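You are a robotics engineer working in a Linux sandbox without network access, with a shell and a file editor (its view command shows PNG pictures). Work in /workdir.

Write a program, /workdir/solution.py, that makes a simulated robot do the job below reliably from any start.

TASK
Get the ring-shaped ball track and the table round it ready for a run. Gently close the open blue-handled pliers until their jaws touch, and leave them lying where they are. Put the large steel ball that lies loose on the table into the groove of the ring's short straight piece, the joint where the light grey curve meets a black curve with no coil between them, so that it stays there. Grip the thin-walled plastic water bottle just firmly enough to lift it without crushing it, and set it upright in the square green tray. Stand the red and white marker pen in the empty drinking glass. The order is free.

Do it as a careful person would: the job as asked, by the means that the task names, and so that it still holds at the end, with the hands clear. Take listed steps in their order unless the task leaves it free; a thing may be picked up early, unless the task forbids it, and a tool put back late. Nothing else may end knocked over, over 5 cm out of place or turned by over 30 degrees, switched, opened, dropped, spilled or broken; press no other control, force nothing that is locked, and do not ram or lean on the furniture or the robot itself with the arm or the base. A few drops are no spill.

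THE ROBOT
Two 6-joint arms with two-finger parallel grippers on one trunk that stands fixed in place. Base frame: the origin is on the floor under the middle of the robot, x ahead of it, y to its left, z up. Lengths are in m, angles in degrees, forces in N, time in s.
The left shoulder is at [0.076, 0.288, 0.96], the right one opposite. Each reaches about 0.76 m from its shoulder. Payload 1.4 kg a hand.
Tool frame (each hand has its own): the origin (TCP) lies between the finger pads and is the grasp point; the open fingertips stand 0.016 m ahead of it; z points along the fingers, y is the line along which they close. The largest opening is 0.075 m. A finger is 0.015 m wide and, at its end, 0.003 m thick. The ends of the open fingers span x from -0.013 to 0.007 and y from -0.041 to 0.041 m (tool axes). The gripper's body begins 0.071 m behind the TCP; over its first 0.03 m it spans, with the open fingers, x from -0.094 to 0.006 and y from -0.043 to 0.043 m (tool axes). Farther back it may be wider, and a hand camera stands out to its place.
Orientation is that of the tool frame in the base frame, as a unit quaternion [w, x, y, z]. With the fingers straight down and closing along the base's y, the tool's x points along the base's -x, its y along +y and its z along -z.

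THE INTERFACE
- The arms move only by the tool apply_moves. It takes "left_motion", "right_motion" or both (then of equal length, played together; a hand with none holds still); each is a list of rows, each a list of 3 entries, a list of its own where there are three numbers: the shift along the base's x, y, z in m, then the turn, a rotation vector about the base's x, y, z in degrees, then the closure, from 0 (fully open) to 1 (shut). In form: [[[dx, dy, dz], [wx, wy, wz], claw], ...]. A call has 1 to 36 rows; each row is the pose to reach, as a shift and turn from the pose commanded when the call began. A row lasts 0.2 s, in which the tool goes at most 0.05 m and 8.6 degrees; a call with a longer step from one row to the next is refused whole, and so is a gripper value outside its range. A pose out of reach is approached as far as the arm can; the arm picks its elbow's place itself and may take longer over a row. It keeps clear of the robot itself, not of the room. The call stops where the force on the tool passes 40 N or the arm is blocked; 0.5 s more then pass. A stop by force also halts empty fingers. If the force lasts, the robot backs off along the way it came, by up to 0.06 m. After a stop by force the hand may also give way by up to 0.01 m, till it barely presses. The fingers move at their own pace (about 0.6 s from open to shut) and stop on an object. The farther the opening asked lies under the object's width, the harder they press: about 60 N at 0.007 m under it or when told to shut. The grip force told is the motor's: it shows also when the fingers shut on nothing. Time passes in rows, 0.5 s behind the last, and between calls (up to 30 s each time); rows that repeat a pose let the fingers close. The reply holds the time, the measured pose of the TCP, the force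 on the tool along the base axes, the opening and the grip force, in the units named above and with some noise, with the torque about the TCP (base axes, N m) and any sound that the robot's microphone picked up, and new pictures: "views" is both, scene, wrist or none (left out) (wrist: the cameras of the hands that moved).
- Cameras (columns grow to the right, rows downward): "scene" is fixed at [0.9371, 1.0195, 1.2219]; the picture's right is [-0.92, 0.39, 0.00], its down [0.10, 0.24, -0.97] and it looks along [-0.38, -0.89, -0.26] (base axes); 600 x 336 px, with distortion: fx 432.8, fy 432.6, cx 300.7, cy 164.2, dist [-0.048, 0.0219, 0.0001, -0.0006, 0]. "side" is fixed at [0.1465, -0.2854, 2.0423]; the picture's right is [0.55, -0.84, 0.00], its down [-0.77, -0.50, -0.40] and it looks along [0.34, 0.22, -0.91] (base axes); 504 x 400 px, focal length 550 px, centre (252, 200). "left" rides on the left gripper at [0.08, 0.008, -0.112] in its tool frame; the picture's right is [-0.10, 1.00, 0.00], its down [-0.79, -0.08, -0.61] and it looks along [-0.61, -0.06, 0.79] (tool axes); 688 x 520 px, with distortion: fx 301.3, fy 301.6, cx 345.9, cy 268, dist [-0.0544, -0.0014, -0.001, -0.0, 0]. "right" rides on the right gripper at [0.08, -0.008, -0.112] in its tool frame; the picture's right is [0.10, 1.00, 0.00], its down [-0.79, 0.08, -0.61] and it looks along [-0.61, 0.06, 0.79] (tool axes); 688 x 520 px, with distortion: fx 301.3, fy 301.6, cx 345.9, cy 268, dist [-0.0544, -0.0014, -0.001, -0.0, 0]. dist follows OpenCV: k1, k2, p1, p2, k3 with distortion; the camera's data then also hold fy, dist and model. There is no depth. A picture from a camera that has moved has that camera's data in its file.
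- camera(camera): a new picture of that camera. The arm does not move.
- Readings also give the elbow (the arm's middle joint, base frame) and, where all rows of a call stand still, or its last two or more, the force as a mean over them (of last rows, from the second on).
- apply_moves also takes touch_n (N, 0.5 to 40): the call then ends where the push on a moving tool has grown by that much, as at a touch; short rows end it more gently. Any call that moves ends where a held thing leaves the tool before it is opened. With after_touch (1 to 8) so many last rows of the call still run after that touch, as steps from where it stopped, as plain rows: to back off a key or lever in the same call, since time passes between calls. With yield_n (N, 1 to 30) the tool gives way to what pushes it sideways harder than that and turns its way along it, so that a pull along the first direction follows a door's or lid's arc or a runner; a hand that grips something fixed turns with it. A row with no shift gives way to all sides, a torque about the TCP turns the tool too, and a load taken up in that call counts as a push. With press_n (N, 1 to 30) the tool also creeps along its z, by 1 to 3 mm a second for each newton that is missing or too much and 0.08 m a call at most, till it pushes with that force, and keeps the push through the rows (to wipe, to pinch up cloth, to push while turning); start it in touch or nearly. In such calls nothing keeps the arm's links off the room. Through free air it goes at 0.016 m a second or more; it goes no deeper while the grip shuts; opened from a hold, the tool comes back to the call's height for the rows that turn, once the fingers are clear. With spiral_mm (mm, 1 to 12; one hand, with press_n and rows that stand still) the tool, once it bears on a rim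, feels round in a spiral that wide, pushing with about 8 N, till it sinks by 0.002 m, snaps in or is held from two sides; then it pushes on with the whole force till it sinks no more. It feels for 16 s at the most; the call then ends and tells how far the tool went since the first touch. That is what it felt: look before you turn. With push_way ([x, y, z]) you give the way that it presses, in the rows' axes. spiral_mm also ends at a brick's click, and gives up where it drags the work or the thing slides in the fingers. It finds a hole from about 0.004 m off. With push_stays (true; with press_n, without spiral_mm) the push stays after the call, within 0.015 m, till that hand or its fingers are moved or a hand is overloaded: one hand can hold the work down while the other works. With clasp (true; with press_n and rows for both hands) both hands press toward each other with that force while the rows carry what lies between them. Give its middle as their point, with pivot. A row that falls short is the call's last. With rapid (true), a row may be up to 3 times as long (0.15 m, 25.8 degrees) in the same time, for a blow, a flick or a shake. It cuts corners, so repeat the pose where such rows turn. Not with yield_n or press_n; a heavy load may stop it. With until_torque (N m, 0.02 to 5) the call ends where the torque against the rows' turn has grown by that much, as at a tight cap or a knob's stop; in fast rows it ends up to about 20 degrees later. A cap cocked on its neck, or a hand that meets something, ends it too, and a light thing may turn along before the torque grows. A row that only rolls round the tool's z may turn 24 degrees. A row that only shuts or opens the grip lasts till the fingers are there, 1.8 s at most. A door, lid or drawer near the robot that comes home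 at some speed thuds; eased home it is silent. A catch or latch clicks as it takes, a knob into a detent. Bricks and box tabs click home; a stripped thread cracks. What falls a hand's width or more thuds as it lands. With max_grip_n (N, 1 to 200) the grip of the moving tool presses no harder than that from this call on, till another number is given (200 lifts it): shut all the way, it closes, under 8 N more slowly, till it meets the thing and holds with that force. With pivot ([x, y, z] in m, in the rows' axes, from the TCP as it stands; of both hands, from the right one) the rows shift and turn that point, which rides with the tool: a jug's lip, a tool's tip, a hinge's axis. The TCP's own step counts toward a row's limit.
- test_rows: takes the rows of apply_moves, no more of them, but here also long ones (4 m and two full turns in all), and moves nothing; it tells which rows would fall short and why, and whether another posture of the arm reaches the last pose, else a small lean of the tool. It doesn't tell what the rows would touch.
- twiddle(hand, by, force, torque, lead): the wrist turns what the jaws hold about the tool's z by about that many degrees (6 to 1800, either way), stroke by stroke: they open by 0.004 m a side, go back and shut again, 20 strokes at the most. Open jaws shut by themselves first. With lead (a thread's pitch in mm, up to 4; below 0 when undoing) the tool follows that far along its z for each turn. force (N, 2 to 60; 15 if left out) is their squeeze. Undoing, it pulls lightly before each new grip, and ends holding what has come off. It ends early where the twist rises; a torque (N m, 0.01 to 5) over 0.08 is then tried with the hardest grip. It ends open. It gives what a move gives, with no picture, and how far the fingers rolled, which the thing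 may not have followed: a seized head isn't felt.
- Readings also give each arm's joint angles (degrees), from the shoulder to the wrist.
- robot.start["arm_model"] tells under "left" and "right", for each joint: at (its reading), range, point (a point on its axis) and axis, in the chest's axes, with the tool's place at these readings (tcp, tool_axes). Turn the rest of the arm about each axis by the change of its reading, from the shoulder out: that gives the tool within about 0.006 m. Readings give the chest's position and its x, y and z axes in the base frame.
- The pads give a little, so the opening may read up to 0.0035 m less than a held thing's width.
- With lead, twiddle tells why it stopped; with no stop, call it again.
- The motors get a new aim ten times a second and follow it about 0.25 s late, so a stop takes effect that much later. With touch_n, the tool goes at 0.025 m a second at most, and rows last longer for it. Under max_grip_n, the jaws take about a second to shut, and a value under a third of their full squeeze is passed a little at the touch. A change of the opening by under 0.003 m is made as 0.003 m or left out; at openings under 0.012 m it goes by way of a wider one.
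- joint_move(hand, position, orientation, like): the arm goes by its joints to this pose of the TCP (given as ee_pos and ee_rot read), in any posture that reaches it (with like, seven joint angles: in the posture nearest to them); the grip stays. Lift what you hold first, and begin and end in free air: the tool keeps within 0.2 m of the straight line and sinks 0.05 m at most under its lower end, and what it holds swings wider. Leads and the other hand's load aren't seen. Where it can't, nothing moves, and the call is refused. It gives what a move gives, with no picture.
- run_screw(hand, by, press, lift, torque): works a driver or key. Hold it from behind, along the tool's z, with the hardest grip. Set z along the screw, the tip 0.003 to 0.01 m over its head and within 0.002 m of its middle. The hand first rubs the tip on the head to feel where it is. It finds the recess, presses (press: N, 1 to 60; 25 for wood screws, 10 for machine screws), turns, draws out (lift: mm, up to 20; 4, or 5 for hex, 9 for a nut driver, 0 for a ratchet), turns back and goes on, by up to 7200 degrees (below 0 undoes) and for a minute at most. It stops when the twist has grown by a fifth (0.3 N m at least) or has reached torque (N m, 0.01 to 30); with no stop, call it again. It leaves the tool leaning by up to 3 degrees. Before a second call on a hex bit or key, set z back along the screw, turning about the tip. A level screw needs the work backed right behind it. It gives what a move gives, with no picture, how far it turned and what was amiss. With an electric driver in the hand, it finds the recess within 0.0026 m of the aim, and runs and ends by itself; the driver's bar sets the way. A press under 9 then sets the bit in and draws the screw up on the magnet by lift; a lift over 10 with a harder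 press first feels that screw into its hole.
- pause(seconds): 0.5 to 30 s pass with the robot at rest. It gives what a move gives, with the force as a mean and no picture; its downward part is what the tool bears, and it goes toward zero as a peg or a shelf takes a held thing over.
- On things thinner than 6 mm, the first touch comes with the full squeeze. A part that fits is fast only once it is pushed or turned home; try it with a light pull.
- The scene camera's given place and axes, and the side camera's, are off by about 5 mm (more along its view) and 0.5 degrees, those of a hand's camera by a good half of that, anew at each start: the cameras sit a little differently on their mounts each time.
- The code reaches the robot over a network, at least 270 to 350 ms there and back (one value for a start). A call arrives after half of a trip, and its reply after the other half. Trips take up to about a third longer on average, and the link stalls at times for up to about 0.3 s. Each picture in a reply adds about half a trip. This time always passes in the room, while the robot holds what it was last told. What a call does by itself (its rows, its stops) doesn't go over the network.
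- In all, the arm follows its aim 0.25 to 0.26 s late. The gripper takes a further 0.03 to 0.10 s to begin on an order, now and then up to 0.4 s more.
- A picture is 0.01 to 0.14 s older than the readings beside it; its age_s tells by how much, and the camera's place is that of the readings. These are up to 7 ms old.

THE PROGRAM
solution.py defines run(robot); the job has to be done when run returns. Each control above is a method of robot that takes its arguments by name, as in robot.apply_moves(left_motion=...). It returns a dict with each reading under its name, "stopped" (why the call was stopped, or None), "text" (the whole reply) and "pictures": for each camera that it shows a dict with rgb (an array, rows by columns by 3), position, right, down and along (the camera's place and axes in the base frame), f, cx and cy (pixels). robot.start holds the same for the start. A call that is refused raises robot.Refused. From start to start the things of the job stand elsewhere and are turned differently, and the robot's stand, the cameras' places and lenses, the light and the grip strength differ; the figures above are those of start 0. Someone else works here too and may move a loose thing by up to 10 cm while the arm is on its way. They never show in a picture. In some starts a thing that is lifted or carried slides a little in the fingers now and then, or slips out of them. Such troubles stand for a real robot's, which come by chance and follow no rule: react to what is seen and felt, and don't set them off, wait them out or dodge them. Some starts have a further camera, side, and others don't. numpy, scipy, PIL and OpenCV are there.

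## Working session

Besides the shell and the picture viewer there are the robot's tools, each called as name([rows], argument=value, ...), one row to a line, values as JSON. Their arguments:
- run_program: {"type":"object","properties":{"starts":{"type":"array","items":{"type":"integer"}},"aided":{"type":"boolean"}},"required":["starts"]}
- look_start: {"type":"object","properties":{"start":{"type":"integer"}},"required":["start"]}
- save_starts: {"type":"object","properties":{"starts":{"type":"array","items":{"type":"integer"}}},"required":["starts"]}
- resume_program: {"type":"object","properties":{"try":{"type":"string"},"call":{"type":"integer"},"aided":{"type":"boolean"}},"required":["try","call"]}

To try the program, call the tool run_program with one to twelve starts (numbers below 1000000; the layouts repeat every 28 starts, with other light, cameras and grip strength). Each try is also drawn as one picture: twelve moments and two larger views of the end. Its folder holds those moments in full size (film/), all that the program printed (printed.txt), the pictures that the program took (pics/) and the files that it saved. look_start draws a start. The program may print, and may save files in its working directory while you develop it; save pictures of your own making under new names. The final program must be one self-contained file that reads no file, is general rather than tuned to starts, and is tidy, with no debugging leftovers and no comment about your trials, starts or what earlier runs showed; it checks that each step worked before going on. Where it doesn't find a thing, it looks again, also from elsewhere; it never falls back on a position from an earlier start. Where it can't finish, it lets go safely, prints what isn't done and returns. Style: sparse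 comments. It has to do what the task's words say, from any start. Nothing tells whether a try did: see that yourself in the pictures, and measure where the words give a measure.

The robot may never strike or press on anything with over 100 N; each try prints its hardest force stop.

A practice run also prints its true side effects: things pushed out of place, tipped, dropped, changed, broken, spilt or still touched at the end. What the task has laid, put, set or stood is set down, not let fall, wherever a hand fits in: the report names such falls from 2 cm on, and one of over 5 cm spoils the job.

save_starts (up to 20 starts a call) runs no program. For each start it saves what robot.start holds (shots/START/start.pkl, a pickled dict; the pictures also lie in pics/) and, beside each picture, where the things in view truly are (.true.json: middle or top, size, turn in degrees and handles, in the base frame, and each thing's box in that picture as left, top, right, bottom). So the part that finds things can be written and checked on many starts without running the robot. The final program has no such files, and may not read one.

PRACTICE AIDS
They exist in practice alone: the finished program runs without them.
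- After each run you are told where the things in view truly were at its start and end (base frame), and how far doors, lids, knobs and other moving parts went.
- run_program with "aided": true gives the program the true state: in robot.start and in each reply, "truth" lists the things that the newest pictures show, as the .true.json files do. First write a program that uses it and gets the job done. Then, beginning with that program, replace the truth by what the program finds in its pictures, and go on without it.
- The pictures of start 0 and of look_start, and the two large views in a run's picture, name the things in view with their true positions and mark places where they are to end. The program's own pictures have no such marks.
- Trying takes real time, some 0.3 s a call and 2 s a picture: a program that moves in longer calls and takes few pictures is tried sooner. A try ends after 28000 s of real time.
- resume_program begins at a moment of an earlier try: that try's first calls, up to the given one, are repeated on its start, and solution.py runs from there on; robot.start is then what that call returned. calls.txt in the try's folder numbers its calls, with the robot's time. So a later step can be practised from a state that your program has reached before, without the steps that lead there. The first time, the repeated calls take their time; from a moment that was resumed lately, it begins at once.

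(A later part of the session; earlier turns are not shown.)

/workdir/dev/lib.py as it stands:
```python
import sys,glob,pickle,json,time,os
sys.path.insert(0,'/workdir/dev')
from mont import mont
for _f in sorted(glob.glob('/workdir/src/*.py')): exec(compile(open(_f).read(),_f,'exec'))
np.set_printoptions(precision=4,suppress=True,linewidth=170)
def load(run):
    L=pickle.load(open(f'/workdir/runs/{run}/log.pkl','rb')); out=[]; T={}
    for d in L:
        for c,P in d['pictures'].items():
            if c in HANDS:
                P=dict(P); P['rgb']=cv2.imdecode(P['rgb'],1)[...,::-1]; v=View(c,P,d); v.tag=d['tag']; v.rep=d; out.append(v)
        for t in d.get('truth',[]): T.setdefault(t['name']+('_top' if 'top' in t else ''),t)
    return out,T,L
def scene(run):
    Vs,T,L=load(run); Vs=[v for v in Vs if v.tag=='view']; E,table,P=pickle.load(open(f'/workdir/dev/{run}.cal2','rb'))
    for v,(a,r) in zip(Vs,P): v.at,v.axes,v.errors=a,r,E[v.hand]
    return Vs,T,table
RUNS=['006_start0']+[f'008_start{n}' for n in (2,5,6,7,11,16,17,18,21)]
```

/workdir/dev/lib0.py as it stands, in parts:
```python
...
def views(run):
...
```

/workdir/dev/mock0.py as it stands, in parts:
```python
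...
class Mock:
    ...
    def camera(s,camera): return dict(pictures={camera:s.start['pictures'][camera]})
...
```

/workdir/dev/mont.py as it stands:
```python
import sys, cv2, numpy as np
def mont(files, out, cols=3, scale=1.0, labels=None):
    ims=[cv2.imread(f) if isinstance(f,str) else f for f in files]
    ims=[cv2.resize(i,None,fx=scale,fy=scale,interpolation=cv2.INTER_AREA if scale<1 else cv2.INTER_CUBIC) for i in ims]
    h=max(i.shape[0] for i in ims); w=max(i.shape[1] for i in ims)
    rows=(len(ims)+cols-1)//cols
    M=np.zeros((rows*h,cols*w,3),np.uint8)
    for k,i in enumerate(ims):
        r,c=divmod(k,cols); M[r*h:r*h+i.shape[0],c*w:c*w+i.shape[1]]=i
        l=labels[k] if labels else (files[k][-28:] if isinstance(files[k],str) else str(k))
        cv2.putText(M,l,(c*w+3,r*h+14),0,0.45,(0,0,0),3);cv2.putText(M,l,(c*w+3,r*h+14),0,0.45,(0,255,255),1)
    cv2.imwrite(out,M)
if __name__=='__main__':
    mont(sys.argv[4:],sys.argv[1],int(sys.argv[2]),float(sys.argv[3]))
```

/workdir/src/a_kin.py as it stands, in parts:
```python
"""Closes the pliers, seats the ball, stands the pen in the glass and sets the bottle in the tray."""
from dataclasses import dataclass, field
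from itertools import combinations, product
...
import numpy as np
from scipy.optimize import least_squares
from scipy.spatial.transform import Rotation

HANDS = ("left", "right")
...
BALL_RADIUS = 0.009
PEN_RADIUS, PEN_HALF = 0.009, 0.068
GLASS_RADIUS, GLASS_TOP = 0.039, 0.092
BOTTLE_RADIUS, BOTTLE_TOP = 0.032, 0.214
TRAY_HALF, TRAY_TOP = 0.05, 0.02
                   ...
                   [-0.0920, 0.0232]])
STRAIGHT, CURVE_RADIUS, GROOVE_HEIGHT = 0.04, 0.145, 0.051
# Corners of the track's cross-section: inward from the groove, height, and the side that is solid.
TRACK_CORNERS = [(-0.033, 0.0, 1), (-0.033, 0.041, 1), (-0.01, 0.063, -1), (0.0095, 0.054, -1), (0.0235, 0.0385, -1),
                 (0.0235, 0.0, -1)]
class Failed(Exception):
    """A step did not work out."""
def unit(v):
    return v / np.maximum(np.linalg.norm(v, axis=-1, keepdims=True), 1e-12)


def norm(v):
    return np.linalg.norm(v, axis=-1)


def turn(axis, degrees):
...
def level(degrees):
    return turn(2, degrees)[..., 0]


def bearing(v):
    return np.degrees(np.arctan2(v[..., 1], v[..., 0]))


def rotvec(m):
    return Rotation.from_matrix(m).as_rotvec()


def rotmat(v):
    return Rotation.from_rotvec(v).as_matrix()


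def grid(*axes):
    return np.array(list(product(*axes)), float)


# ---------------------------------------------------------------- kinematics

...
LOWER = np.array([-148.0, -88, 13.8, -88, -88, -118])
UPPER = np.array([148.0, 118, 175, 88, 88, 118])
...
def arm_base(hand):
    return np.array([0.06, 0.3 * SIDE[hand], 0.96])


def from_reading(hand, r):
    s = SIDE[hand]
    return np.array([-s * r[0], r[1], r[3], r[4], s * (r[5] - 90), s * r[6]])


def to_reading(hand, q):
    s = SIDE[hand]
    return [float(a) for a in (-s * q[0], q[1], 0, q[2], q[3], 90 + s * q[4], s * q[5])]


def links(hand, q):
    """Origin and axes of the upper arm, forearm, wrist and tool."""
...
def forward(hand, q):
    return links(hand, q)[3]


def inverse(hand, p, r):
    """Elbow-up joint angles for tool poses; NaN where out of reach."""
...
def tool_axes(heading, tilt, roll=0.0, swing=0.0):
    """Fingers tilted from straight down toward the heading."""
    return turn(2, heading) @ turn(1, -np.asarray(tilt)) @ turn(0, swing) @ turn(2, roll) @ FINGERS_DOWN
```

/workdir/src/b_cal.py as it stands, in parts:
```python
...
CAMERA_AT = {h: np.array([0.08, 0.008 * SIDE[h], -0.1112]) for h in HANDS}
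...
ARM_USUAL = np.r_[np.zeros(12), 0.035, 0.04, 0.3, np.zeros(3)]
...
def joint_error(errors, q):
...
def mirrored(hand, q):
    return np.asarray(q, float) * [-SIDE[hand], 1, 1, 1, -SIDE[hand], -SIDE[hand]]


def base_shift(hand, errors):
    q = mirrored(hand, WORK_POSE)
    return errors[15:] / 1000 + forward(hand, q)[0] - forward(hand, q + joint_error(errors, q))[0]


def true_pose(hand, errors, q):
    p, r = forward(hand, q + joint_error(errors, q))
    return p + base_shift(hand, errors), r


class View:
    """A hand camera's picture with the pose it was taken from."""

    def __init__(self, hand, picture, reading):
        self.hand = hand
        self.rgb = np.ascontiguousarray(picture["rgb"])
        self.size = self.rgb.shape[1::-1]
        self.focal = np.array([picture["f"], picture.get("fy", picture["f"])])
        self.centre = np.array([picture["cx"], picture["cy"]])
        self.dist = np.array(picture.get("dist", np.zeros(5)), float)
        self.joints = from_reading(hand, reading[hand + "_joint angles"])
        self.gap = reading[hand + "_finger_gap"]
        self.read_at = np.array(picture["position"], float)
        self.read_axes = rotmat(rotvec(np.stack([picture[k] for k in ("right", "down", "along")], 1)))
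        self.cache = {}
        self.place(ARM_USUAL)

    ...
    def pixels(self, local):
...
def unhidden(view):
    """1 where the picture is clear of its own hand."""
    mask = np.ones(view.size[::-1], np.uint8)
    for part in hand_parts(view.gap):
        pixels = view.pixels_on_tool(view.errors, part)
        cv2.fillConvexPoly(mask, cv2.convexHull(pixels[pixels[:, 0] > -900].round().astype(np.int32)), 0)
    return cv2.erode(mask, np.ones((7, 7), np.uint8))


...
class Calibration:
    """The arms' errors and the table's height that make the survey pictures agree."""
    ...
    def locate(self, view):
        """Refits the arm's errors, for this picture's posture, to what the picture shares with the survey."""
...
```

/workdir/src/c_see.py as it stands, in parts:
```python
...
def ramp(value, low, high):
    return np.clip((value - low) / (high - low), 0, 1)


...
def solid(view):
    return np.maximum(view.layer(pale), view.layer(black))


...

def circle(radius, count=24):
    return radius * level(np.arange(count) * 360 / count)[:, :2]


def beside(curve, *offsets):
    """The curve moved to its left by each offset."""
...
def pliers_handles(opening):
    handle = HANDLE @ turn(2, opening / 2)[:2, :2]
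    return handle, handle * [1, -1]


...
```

View /tmp/a.png

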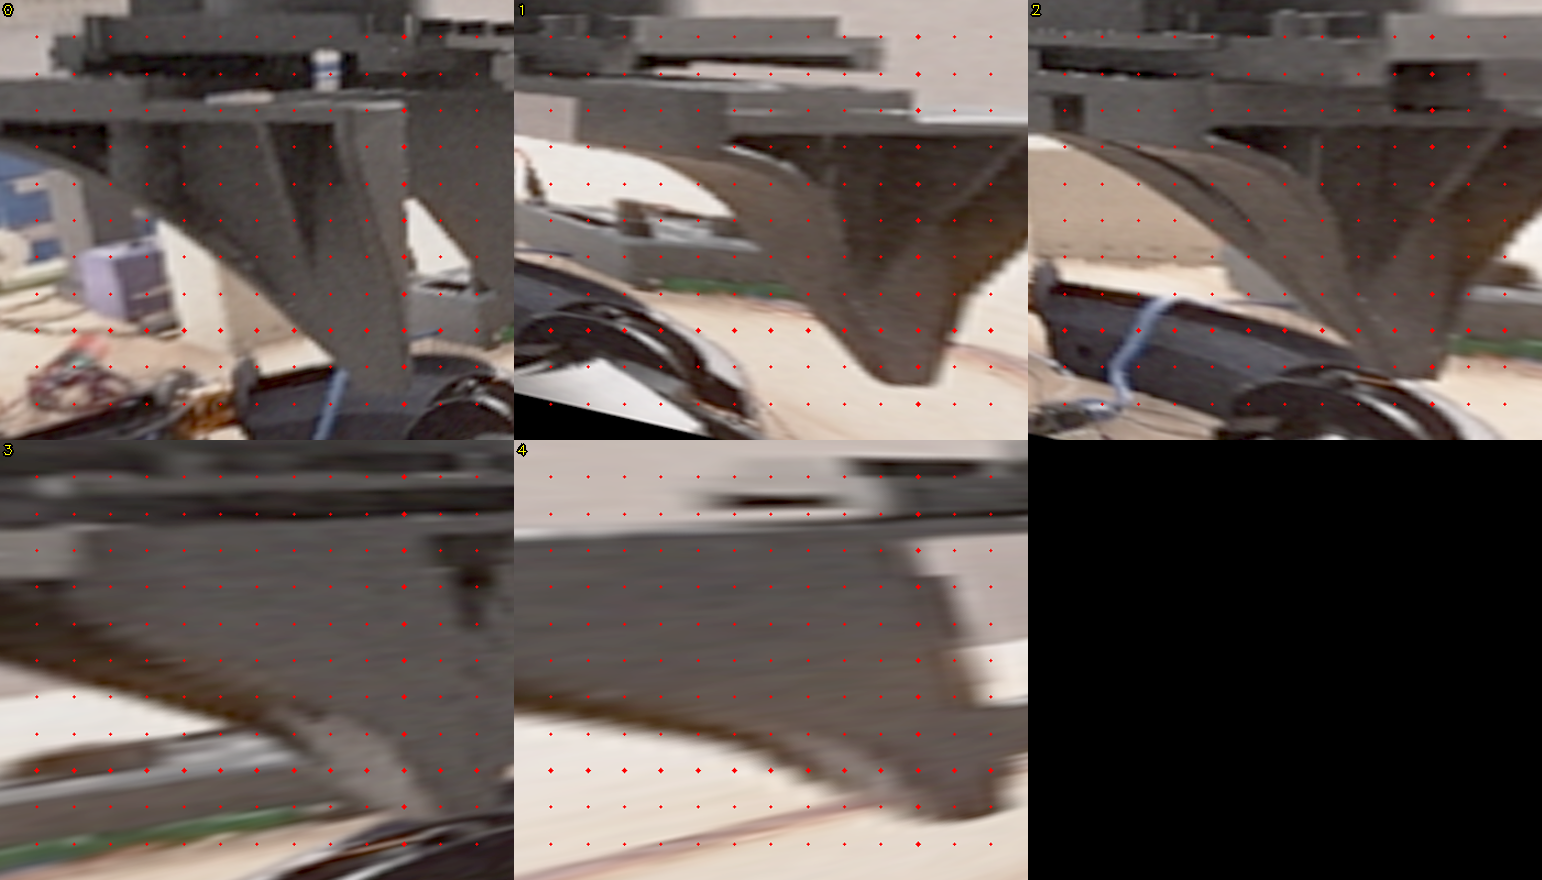

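```bash
cd /workdir
python - <<'E'
s=open('/workdir/src/a_kin.py').read()
s=s.replace("0.04, 0.145, 0.051","0.04, 0.15, 0.051").replace("from scipy.optimize import least_squares\n","from scipy.sparse.csgraph import dijkstra\n").replace("from dataclasses import dataclass, field","from dataclasses import dataclass")
open('/workdir/src/a_kin.py','w').write(s)
s=open('/workdir/src/b_cal.py').read()
s=s.replace("def __init__(self, hand, picture, reading):","def __init__(self, hand, picture, reading, in_front=()):").replace("        self.cache = {}\n","        self.in_front = in_front\n        self.cache = {}\n")
s=s.replace('''    """1 where the picture is clear of its own hand."""''','''    """1 where the picture is clear of the robot and what it holds."""''')
s=s.replace('''    return cv2.erode(mask, np.ones((7, 7), np.uint8))''','''    for ball in view.in_front:
        local = (ball[:3] - view.at) @ view.axes
        rim = view.pixels(local + ball[3] * circle(1, 8) @ np.linalg.svd(local[None])[2][1:])
        if (rim[:, 0] > -900).sum() > 2:
            cv2.fillConvexPoly(mask, cv2.convexHull(rim[rim[:, 0] > -900].round().astype(np.int32)), 0)
    return cv2.erode(mask, np.ones((7, 7), np.uint8))''')
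open('/workdir/src/b_cal.py','w').write(s)
s=open('/workdir/src/c_see.py').read()
c='''def circle(radius, count=24):
    return radius * level(np.arange(count) * 360 / count)[:, :2]


'''
s=s.replace(c,''); open('/workdir/src/c_see.py','w').write(s)
s=open('/workdir/src/a_kin.py').read()
s=s.replace("# ---------------------------------------------------------------- kinematics",c+"# ---------------------------------------------------------------- kinematics"); open('/workdir/src/a_kin.py','w').write(s)
E
cat > src/d_solids.py <<'E'


# ---------------------------------------------------------------- obstacles

# The robot is covered by balls (x, y, z, radius); a solid is a function that gives the distance to it.
FINGER = np.array([[x, radius, z, radius]
                   for z, back, radius in ((0.014, -0.007, 0.002), (0.007, -0.012, 0.002), (-0.003, -0.02, 0.003),
                                           (-0.015, -0.032, 0.004), (-0.029, -0.05, 0.007), (-0.046, -0.082, 0.012))
                   for x in np.linspace(back + radius, 0.007 - radius, 3 if z > -0.01 else 4)])
PALM = np.r_[grid(np.linspace(-0.082, -0.006, 4), np.linspace(-0.038, 0.038, 4), [-0.073], [0.015]),
             grid([-0.044], [0], [-0.1, -0.125, -0.15, -0.175], [0.032]), [[-0.083, 0, -0.098, 0.02]],
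             grid([0.02, 0.05], [0], [-0.13], [0.015]), grid([0.086], [-0.008, 0.008], [-0.12], [0.019])]
UPPER_ARM_BALLS = grid([0], [0], [0.1, 0.18, 0.264], [0.05])
FOREARM_BALLS = np.r_[grid([0.05, 0.1, 0.15, 0.2], [0], [0.06], [0.042]), [[0.245, 0, 0.06, 0.04]]]
WRIST_BALLS = np.array([[0, 0, -0.074, 0.038], [0.065, 0, -0.074, 0.036], [0.04, 0, -0.03, 0.03]])
NO_LOAD = np.zeros((0, 4))
BOTTLE_BALLS = np.r_[np.c_[circle(0.026, 10), np.full((10, 2), 0.006)], grid([0], [0], np.arange(0.032, 0.13, 0.024), [0.033]),
                     [[0, 0, 0.16, 0.025], [0, 0, 0.198, 0.02]]]
PEN_BALLS = grid([0], [0], np.linspace(0.009, 2 * PEN_HALF - 0.009, 11), [0.01])


def moved(balls, p, r):
    centres = p[..., None, :] + balls[:, :3] @ np.swapaxes(r, -1, -2)
    return np.concatenate([centres, np.broadcast_to(balls[:, 3:], centres.shape[:-1] + (1,))], -1)


def finger_balls(gap):
    one = FINGER + [0, gap / 2, 0, 0]
    return np.r_[one, one * [1, -1, 1, 1]]


def post(a, b, radius, height, wall=None):
    """An upright solid around the line from a to b on the table; hollow if its wall's thickness is given."""
    def distance(points):
        along, offset = (b - a)[:2], (points - a)[..., :2]
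        share = np.clip(offset @ along / (along @ along + 1e-12), 0, 1)
        side = norm(offset - share[..., None] * along) - radius
        side = side if wall is None else np.abs(side + wall / 2) - wall / 2
        above = points[..., 2] - a[2] - height
        return np.where((side > 0) & (above > 0), np.hypot(side, above), np.maximum(side, above))

    return distance


def track_solid(ring):
    corners = np.array(TRACK_CORNERS)[:, :2]
    normals = unit(np.diff(corners, axis=0))[:, ::-1] * [-1, 1]

    def distance(points):
        local = (points - ring.point(0, CURVE_RADIUS + STRAIGHT / 2)) @ turn(2, ring.yaw)
        inward = CURVE_RADIUS - norm(np.maximum(np.abs(local[..., :2]) - STRAIGHT / 2, 0))
        section = np.stack([inward, local[..., 2]], -1)
        return (section @ normals.T - np.sum(corners[:-1] * normals, 1)).max(-1)

    return distance


def solids_of(name, thing):
    point, at = thing.point, thing.at
    if name == "ring":
        reach = CURVE_RADIUS + STRAIGHT / 2
        coils = [point(-reach, reach), point(reach, reach), point(0, 2 * reach)]
        return [track_solid(thing), post(point(0, reach), point(0, reach), 0.11, 0.07),
                post(point(-0.031, -0.013), point(-0.031, -0.02), 0.007, 0.073),
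                post(point(-0.031, 0.019), point(-0.031, 0.019), 0.007, 0.06)] + [post(c, c, 0.045, 0.08) for c in coils]
    if name == "tray":
        corners = [point(*corner) for corner in (TRAY_HALF - 0.002) * np.array([[1, 1], [1, -1], [-1, -1], [-1, 1]])]
        return [post(corners[k - 1], corners[k], 0.002, TRAY_TOP) for k in range(4)]
    if name == "bottle":
        return [post(at, at, radius, height) for radius, height in ((BOTTLE_RADIUS, 0.14), (0.027, 0.17), (0.018, BOTTLE_TOP))]
    if name == "glass":
        return [post(at, at, GLASS_RADIUS + 0.001, GLASS_TOP, wall=0.004)]
    if name == "pen":
        return [post(point(-0.06), point(0.06), PEN_RADIUS, 2 * PEN_RADIUS)]
    if name == "standing pen":
        return [post(point(0.02), point(0.05), 0.014, 0.135)]
    if name == "ball":
        return [post(at, at, BALL_RADIUS, 2 * BALL_RADIUS)]
    handles = [[point(*handle[k]) for k in (0, 4, 7, -1)] for handle in pliers_handles(thing.opening)]
    return [post(at, point(0.034), 0.01, 0.008)] + [post(h[k], h[k + 1], 0.005, 0.01) for h in handles for k in range(3)]


def balls_solid(balls):
    def distance(points):
        squares = np.sum(points**2, -1)[..., None] - 2 * points @ balls[:, :3].T + np.sum(balls[:, :3] ** 2, 1)
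        return (np.sqrt(np.abs(squares)) - balls[:, 3]).min(-1)

    return distance


def clearance(balls, solids):
    return np.min([(solid(balls[..., :3]) - balls[..., 3]).min(-1) for solid in solids], 0)
E
cat > src/e_arm.py <<'E'


# ---------------------------------------------------------------- moving the arms

FULL_GAP = 0.075
PARK = [-20, 0, 92, 76, 0, 0]
# How far a joint's command has to lead it, going down and going up (degrees); refined as the arm moves.
USUAL_LEAD = np.array([[-0.2, -0.9, -0.9, -0.4, -0.3, -0.25], [0.2, 0.7, 0.3, 0.7, 0.3, 0.25]])


def slack(q):
    """Degrees to the nearest joint limit; below 0 where out of reach."""
    return np.nan_to_num(np.minimum(q - LOWER, UPPER - q).min(-1), nan=-99)


class Arm:
    def __init__(self, job, hand):
        self.job, self.hand = job, hand
        self.errors = ARM_USUAL
        self.command = self.joints
        self.leads = USUAL_LEAD.copy()
        self.last_way = np.zeros(6)
        self.closure = 0.0
        self.load = NO_LOAD
        self.picked_at = None

    @property
    def joints(self):
        return from_reading(self.hand, self.job.reading[self.hand + "_joint angles"])

    @property
    def gap(self):
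        return self.job.reading[self.hand + "_finger_gap"]

    @property
    def other(self):
        return self.job.arms[HANDS[self.hand == "left"]]

    def pose(self, q=None):
        return true_pose(self.hand, self.errors, self.joints if q is None else q)

    def solve(self, p, r):
        q = inverse(self.hand, p - base_shift(self.hand, self.errors), r)
        return q - joint_error(self.errors, q - self.errors[:6])

    def heading_to(self, point):
        return bearing(point - arm_base(self.hand))

    def balls(self, q, on_tool):
        shift = base_shift(self.hand, self.errors)
        parts = zip((UPPER_ARM_BALLS, FOREARM_BALLS, WRIST_BALLS, on_tool), links(self.hand, q + joint_error(self.errors, q)))
        return np.concatenate([moved(balls, p + shift, r) for balls, (p, r) in parts], -2)

    def body(self, q=None):
        return self.balls(self.joints if q is None else q, np.r_[PALM, finger_balls(self.gap), self.load])

    def obstacles(self, but=()):
        return self.job.solids(but) + [balls_solid(self.other.body() + [0, 0, 0, 0.01])]

    def line(self, start, p, r, steps=20):
        p0, r0 = self.pose(start)
        share = np.linspace(0, 1, steps)[:, None]
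        return self.solve(p0 + share * (p - p0), rotmat(share * rotvec(r @ r0.T)) @ r0)

    def rate(self, p, r, away, gap, touched=()):
        """Cost of going straight from p + away to each pose; the fingers alone may come near what is touched."""
        q = self.solve(p + np.linspace(0, 1, 4)[:, None, None] * away, r)
        margin = slack(q).min(0)
        able, room = margin > 3, np.full(len(p), -1.0)
        if able.any():
            fingers = moved(finger_balls(gap), *self.pose(q[:, able]))
            solids = self.obstacles(but=("table",) + tuple(touched))
            room[able] = np.minimum(clearance(fingers, solids) + 0.003,
                                    clearance(self.balls(q[:, able], PALM), self.obstacles())).min(0)
        cost = 3 * ramp(room, 0.025, 0.005) ** 2 + ramp(margin, 15, 3) ** 2
        return np.where(room > 0.005, cost, np.inf)

    def route(self, goal, start=None, straight=False, safe=0.03):
        """Legs of a clear way to the goal posture; straight legs keep a load upright."""
        start = self.joints if start is None else start
        random, solids = np.random.default_rng(0), self.obstacles()
        share = random.choice([0, 0.25, 0.5, 0.75, 1], (150, 1))
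        spread = random.choice([0.3, 1], (150, 1))
        if straight:
            (p0, p1), (r0, r1) = self.pose(np.array([start, goal]))
            aside = spread * np.c_[random.normal(0, 0.07, (150, 2)), random.uniform(0, 0.16, 150)]
            vias = self.solve(p0 + share * (p1 - p0) + aside,
                              turn(2, random.normal(0, 8, 150)) @ rotmat(share * rotvec(r1 @ r0.T)) @ r0)
        else:
            vias = start + share * (goal - start) + spread * random.normal([0, -15, 0, -5, 0, 0], 18, (150, 6))
        nodes = np.r_[[start, goal], vias[slack(vias) > 3]]
        room = clearance(self.body(nodes), solids)
        keep = (room > 0.6 * safe) | (np.arange(len(nodes)) < 2)
        nodes, room = nodes[keep], room[keep]
        marks = moved(grid([0, 0.08], [0], [0, -0.2], [0]), *self.pose(nodes))
        lengths = norm(marks[:, None] - marks).max(-1) + 0.0005 * np.abs(nodes[:, None] - nodes).max(-1)
        costs, legs, share = lengths + 0.05, {}, np.linspace(0, 1, 24)
        for _ in range(200):
            before, chain = dijkstra(costs, indices=1, return_predecessors=True)[1], [0]
            if before[0] < 0:
                break
            while chain[-1] != 1:
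                chain.append(before[chain[-1]])
            pairs = list(zip(chain, chain[1:]))
            if all(pair in legs for pair in pairs):
                return [legs[pair] for pair in pairs]
            for i, j in (pair for pair in pairs if pair not in legs):
                leg = self.line(nodes[i], *self.pose(nodes[j]), 24) if straight else np.linspace(nodes[i], nodes[j], 24)
                legs[i, j], legs[j, i], cost = leg, leg[::-1], np.inf
                if slack(leg[1:]).min() > -1:
                    free = clearance(self.body(leg), solids)
                    wanted = np.minimum(room[i] + 0.2 * share * lengths[i, j], room[j] + 0.2 * (1 - share) * lengths[i, j])
                    if free.min() > min(0.01, room[i] - 0.002, room[j] - 0.002):
                        cost = costs[i, j] + 30 * max(0, np.max(np.minimum(wanted, safe) - free))
                costs[i, j] = costs[j, i] = cost
        raise Failed(f"no clear way for the {self.hand} arm")

    def send(self, commands, closures=None, **options):
        p0, r0 = forward(self.hand, self.command)
        p, r = forward(self.hand, commands)
        closures = np.broadcast_to(self.closure if closures is None else closures, len(commands))
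        rows = zip((p - p0).tolist(), np.degrees(rotvec(r @ r0.T)).tolist(), closures.tolist())
        reply = self.job.call("apply_moves", **{self.hand + "_motion": [list(row) for row in rows]}, **options)
        if reply["stopped"]:
            reached = np.r_[[self.command], commands]
            self.command = reached[norm(reached - self.joints).argmin()]
            raise Failed(f"the {self.hand} arm stopped: {reply['stopped']}")
        self.command = commands[-1]

    def follow(self, path, pace=1.0, kick=1.0):
        """Plays a path of postures, easing in and out, with the command leading the joints by their friction."""
        if slack(path[1:]).min() < -3:
            raise Failed(f"out of the {self.hand} arm's reach")
        start, lead = self.joints, self.command - self.joints
        path = np.r_[[start], path[1:]]
        change = path[-1] - path[len(path) // 2 - 1]
        way = np.sign(change) * (np.abs(change) > 0.04)
        anew = (way != 0) & ((way != self.last_way) | (np.abs(change) > 3))
        usual = np.where(way > 0, self.leads[1], self.leads[0])
        path = path + lead + kick * anew * (usual - lead) * ramp(np.linspace(0, 1, len(path)), 0, 0.4)[:, None]
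        p, r = forward(self.hand, path)
        turned = np.degrees(norm(rotvec(r[1:] @ np.swapaxes(r[:-1], 1, 2))))
        progress = np.r_[0, np.cumsum(np.maximum(norm(np.diff(p, axis=0)) / 0.042, turned / 6.5) / pace + 1e-6)]
        pieces = int(np.ceil(progress[-1] / 16))
        t = np.linspace(0, 1, int(1.5 * progress[-1] / pieces) + 3)[1:]
        for piece in range(pieces):
            marks = (piece + t * t * (3 - 2 * t)) * progress[-1] / pieces
            self.send(np.stack([np.interp(marks, progress, joint) for joint in path.T], 1))
        self.last_way = np.where(way != 0, way, self.last_way)
        return way * (np.abs(change) > 1)

    def glide(self, path, pace=1.0):
        """Follows a path through free air, and learns the joints' friction from it."""
        way = self.follow(path, pace)
        for row, sign in enumerate((-1, 1)):
            seen = np.clip(self.command - self.joints, -2.5, 2.5)
            self.leads[row] += 0.5 * (way == sign) * (seen - self.leads[row])

    def travel(self, goal, pace=1.0, **options):
        if np.abs(goal - self.joints).max() > 1.5:
            for leg in self.route(goal, **options):
                self.glide(leg, pace)

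    def slide(self, p, r, pace=0.4):
        self.glide(self.line(self.joints, p, r), pace)

    def reach(self, p, r, within=0.0015, pace=0.4):
        """Goes straight to a pose, and corrects what friction leaves over."""
        self.slide(p, r, pace)
        for n in range(6):
            self.rest()
            if norm(self.pose()[0] - p) < within * (1 + n / 4):
                break
            self.follow(self.line(self.joints, p, r, 4), 0.3, kick=0.85 ** (n + 1))

    def lower(self, p, r, within=0.001):
        """Comes down to a pose at which something may touch, without forcing it."""
        for n in range(4):
            self.follow(self.line(self.joints, p, r, 8), 0.15, kick=1.0 if n == 0 else 0.5)
            self.rest()
            if self.pose()[0][2] - p[2] < within:
                break

    def rest(self):
        for _ in range(5):
            before = np.array(self.job.reading[self.hand + "_ee_pos"])
            if norm(self.job.call("pause", seconds=0.5)[self.hand + "_ee_pos"] - before) < 0.0006:
                break

    def park(self):
        q = mirrored(self.hand, PARK)
        if self.job.calibration:
            self.errors = self.job.calibration.errors[self.hand]
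            self.travel(q)
        else:
            self.glide(np.linspace(self.joints, q, 24))
        p, r = forward(self.hand, q)
        x, y, z, w = Rotation.from_matrix(r).as_quat().tolist()
        self.job.call("joint_move", hand=self.hand, position=p.tolist(), orientation=[w, x, y, z], like=to_reading(self.hand, q))
        self.command = q

    def open(self, gap=FULL_GAP, rows=2):
        closures = np.linspace(1 - self.gap / FULL_GAP, 1 - gap / FULL_GAP, rows + 1)[1:]
        self.closure, self.load = 1 - gap / FULL_GAP, NO_LOAD
        self.send(np.tile(self.command, (rows, 1)), np.clip(closures, 0, 1))

    def squeeze(self, force):
        self.closure = 1.0
        for _ in range(6):
            before = self.gap
            self.send(np.tile(self.command, (4, 1)), max_grip_n=force)
            if abs(before - self.gap) < 0.0005:
                break

    def look(self):
        self.rest()
        picture = self.job.robot.camera(camera=self.hand)["pictures"][self.hand]
        view = View(self.hand, picture, self.job.reading, np.r_[self.other.body(), moved(self.load, *self.pose())])
        if self.job.calibration:
            self.job.calibration.locate(view)
            self.errors = view.errors
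        return view

    def look_at(self, target, unlike=(), clear_of=()):
        """A picture of a point from a viewpoint that nothing blocks, and that is unlike the given views."""
        heading, tilt, roll, distance = grid(range(0, 360, 30), (5, 20, 35, 50), range(0, 360, 45), (0.25, 0.32, 0.4)).T
        r = tool_axes(heading, tilt, roll)
        eyes = target - distance[:, None] * (r @ unit(np.array([-0.25, 0, 1])))
        q = self.solve(eyes - r @ CAMERA_AT[self.hand], r)
        q, eyes = q[slack(q) > 5], eyes[slack(q) > 5]
        solids = self.obstacles() + [balls_solid(balls) for balls in clear_of]
        sights = eyes[:, None] + np.linspace(0, 0.8, 12)[:, None] * (target - eyes)[:, None]
        opaque = [balls_solid(self.other.body())] + self.job.solids(but=set(self.job.things) - {"bottle"} | {"table"})
        in_sight = np.min([solid(sights).min(-1) for solid in opaque], 0)
        cost = 3 * ramp(in_sight, 0.045, 0) + 3 * norm(eyes - target) + norm(unit(eyes - target)[:, :2])
        cost += 0.002 * np.abs(q - self.joints).max(-1) + np.where(clearance(self.body(q), solids) > 0.035, 0, np.inf)
        for view in unlike:
            cost += 2 * ramp(norm(unit(eyes - target) - unit(view.at - target)), 0.6, 0)
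        if not np.isfinite(cost).any():
            raise Failed(f"no viewpoint for the {self.hand} camera")
        self.travel(q[cost.argmin()])
        return self.look()
E
cat > /tmp/v.py <<'E'
exec(open('/workdir/dev/lib.py').read())
SURVEY=np.array([[60,5,86,81,-48,86],[48,43,49,51,-33,105],[12,22,69,47,9,107],[30,0,95,65,0,0],[35,30,60,75,0,-45],[21,34,56,64,23,-95],[9,-10,121,11,28,-107]],float)
class J: pass
j=J(); j.reading={h+'_joint angles':to_reading(h,mirrored(h,PARK)) for h in HANDS}; j.reading.update({h+'_finger_gap':.075 for h in HANDS}); j.arms={h:Arm(j,h) for h in HANDS}
A=j.arms['right']; S=np.r_[[PARK],SURVEY,[PARK]]
for e3 in (0,10,-10):
  A.errors=ARM_USUAL.copy(); A.errors[3]=e3
  for a,b in zip(S,S[1:]):
    B=A.body(np.linspace(a,b,20)); low=B[...,2]-B[...,3]; far=B[...,0]+B[...,3]
    print(e3,b,'low %.3f'%low.min(),'low where x>.55 %.3f'%np.where(far>.55,low,9).min(),'xmax %.2f'%far.max(),'other %.3f'%clearance(B,[balls_solid(A.other.body())]).min())
print(A.pose(np.array(PARK,float))[0])
E
OMP_NUM_THREADS=1 python /tmp/v.py
```

```text
0 [ 60.   5.  86.  81. -48.  86.] low 1.013 low where x>.55 9.000 xmax 0.45 other 0.247
0 [ 48.  43.  49.  51. -33. 105.] low 0.986 low where x>.55 1.061 xmax 0.57 other 0.226
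0 [ 12.  22.  69.  47.   9. 107.] low 0.986 low where x>.55 1.026 xmax 0.63 other 0.226
0 [30.  0. 95. 65.  0.  0.] low 1.006 low where x>.55 1.038 xmax 0.63 other 0.398
0 [ 35.  30.  60.  75.   0. -45.] low 0.985 low where x>.55 9.000 xmax 0.49 other 0.315
0 [ 21.  34.  56.  64.  23. -95.] low 0.985 low where x>.55 1.068 xmax 0.57 other 0.314
0 [   9.  -10.  121.   11.   28. -107.] low 0.996 low where x>.55 1.069 xmax 0.57 other 0.351
0 [-20.   0.  92.  76.   0.   0.] low 0.993 low where x>.55 9.000 xmax 0.49 other 0.426
10 [ 60.   5.  86.  81. -48.  86.] low 1.012 low where x>.55 9.000 xmax 0.48 other 0.266
10 [ 48.  43.  49.  51. -33. 105.] low 0.985 low where x>.55 1.011 xmax 0.59 other 0.226
10 [ 12.  22.  69.  47.   9. 107.] low 0.985 low where x>.55 1.009 xmax 0.64 other 0.226
10 [30.  0. 95. 65.  0.  0.] low 1.003 low where x>.55 1.017 xmax 0.64 other 0.403
10 [ 35.  30.  60.  75.   0. -45.] low 0.988 low where x>.55 9.000 xmax 0.52 other 0.326
10 [ 21.  34.  56.  64.  23. -95.] low 0.987 low where x>.55 1.030 xmax 0.60 other 0.314
10 [   9.  -10.  121.   11.   28. -107.] low 0.995 low where x>.55 1.030 xmax 0.60 other 0.352
10 [-20.   0.  92.  76.   0.   0.] low 0.984 low where x>.55 9.000 xmax 0.51 other 0.436
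-10 [ 60.   5.  86.  81. -48.  86.] low 1.006 low where x>.55 9.000 xmax 0.42 other 0.233
-10 [ 48.  43.  49.  51. -33. 105.] low 0.979 low where x>.55 9.000 xmax 0.54 other 0.213
-10 [ 12.  22.  69.  47.   9. 107.] low 0.979 low where x>.55 1.045 xmax 0.61 other 0.213
-10 [30.  0. 95. 65.  0.  0.] low 0.999 low where x>.55 1.064 xmax 0.61 other 0.393
-10 [ 35.  30.  60.  75.   0. -45.] low 0.983 low where x>.55 9.000 xmax 0.46 other 0.305
-10 [ 21.  34.  56.  64.  23. -95.] low 0.983 low where x>.55 1.087 xmax 0.56 other 0.305
-10 [   9.  -10.  121.   11.   28. -107.] low 0.989 low where x>.55 1.087 xmax 0.56 other 0.352
-10 [-20.   0.  92.  76.   0.   0.] low 1.001 low where x>.55 9.000 xmax 0.46 other 0.417
[ 0.3185 -0.4181  1.031 ]
```

```bash
cd /workdir; ls; ls src dev runs; wc -l src/*.py
```

```text
dev
pics
runs
shots
solution.py
src
start0
dev:
005_start0.cal
005_start0.cal2
005_start0.gt
005_start0.things
005_start1.cal
005_start1.cal2
005_start1.gt
005_start1.things
006_start0.cal2
006_start0.free
006_start0.things
008_start11.cal2
008_start11.free
008_start11.things
008_start16.cal2
008_start16.free
008_start16.things
008_start17.cal2
008_start17.free
008_start17.things
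008_start18.cal2
008_start18.free
008_start18.things
008_start2.cal2
008_start2.free
008_start2.things
008_start21.cal2
008_start21.free
008_start21.things
008_start3.cal2
008_start3.free
008_start5.cal2
008_start5.free
008_start5.things
008_start6.cal2
008_start6.free
008_start6.things
008_start7.cal2
008_start7.free
008_start7.things
009_start3.free
core0.py
gauge.py
guard.py
k0.py
kinfit.py
lib.py
lib0.py
mock0.py
mont.py
rec.py
sfm.py
summ.py
t_cal.py
t_free.py
t_model.py
t_obj.py
t_ring.py
t_ring2.py
t_see.py
t_survey.py
t_tip.py
x1.py
x2.py
x3.py
x4.py
x5.py
x6.py
x7.py

runs:
003_start0
004_start0
004_start1
004_start4
005_start0
005_start1
006_start0
007_start0
008_start11
008_start16
008_start17
008_start18
008_start2
008_start21
008_start3
008_start5
008_start6
008_start7
009_start3
010_start3

src:
a_kin.py
b_cal.py
c_see.py
d_solids.py
e_arm.py
  144 src/a_kin.py
  288 src/b_cal.py
  228 src/c_see.py
   92 src/d_solids.py
  242 src/e_arm.py
  994 total
```

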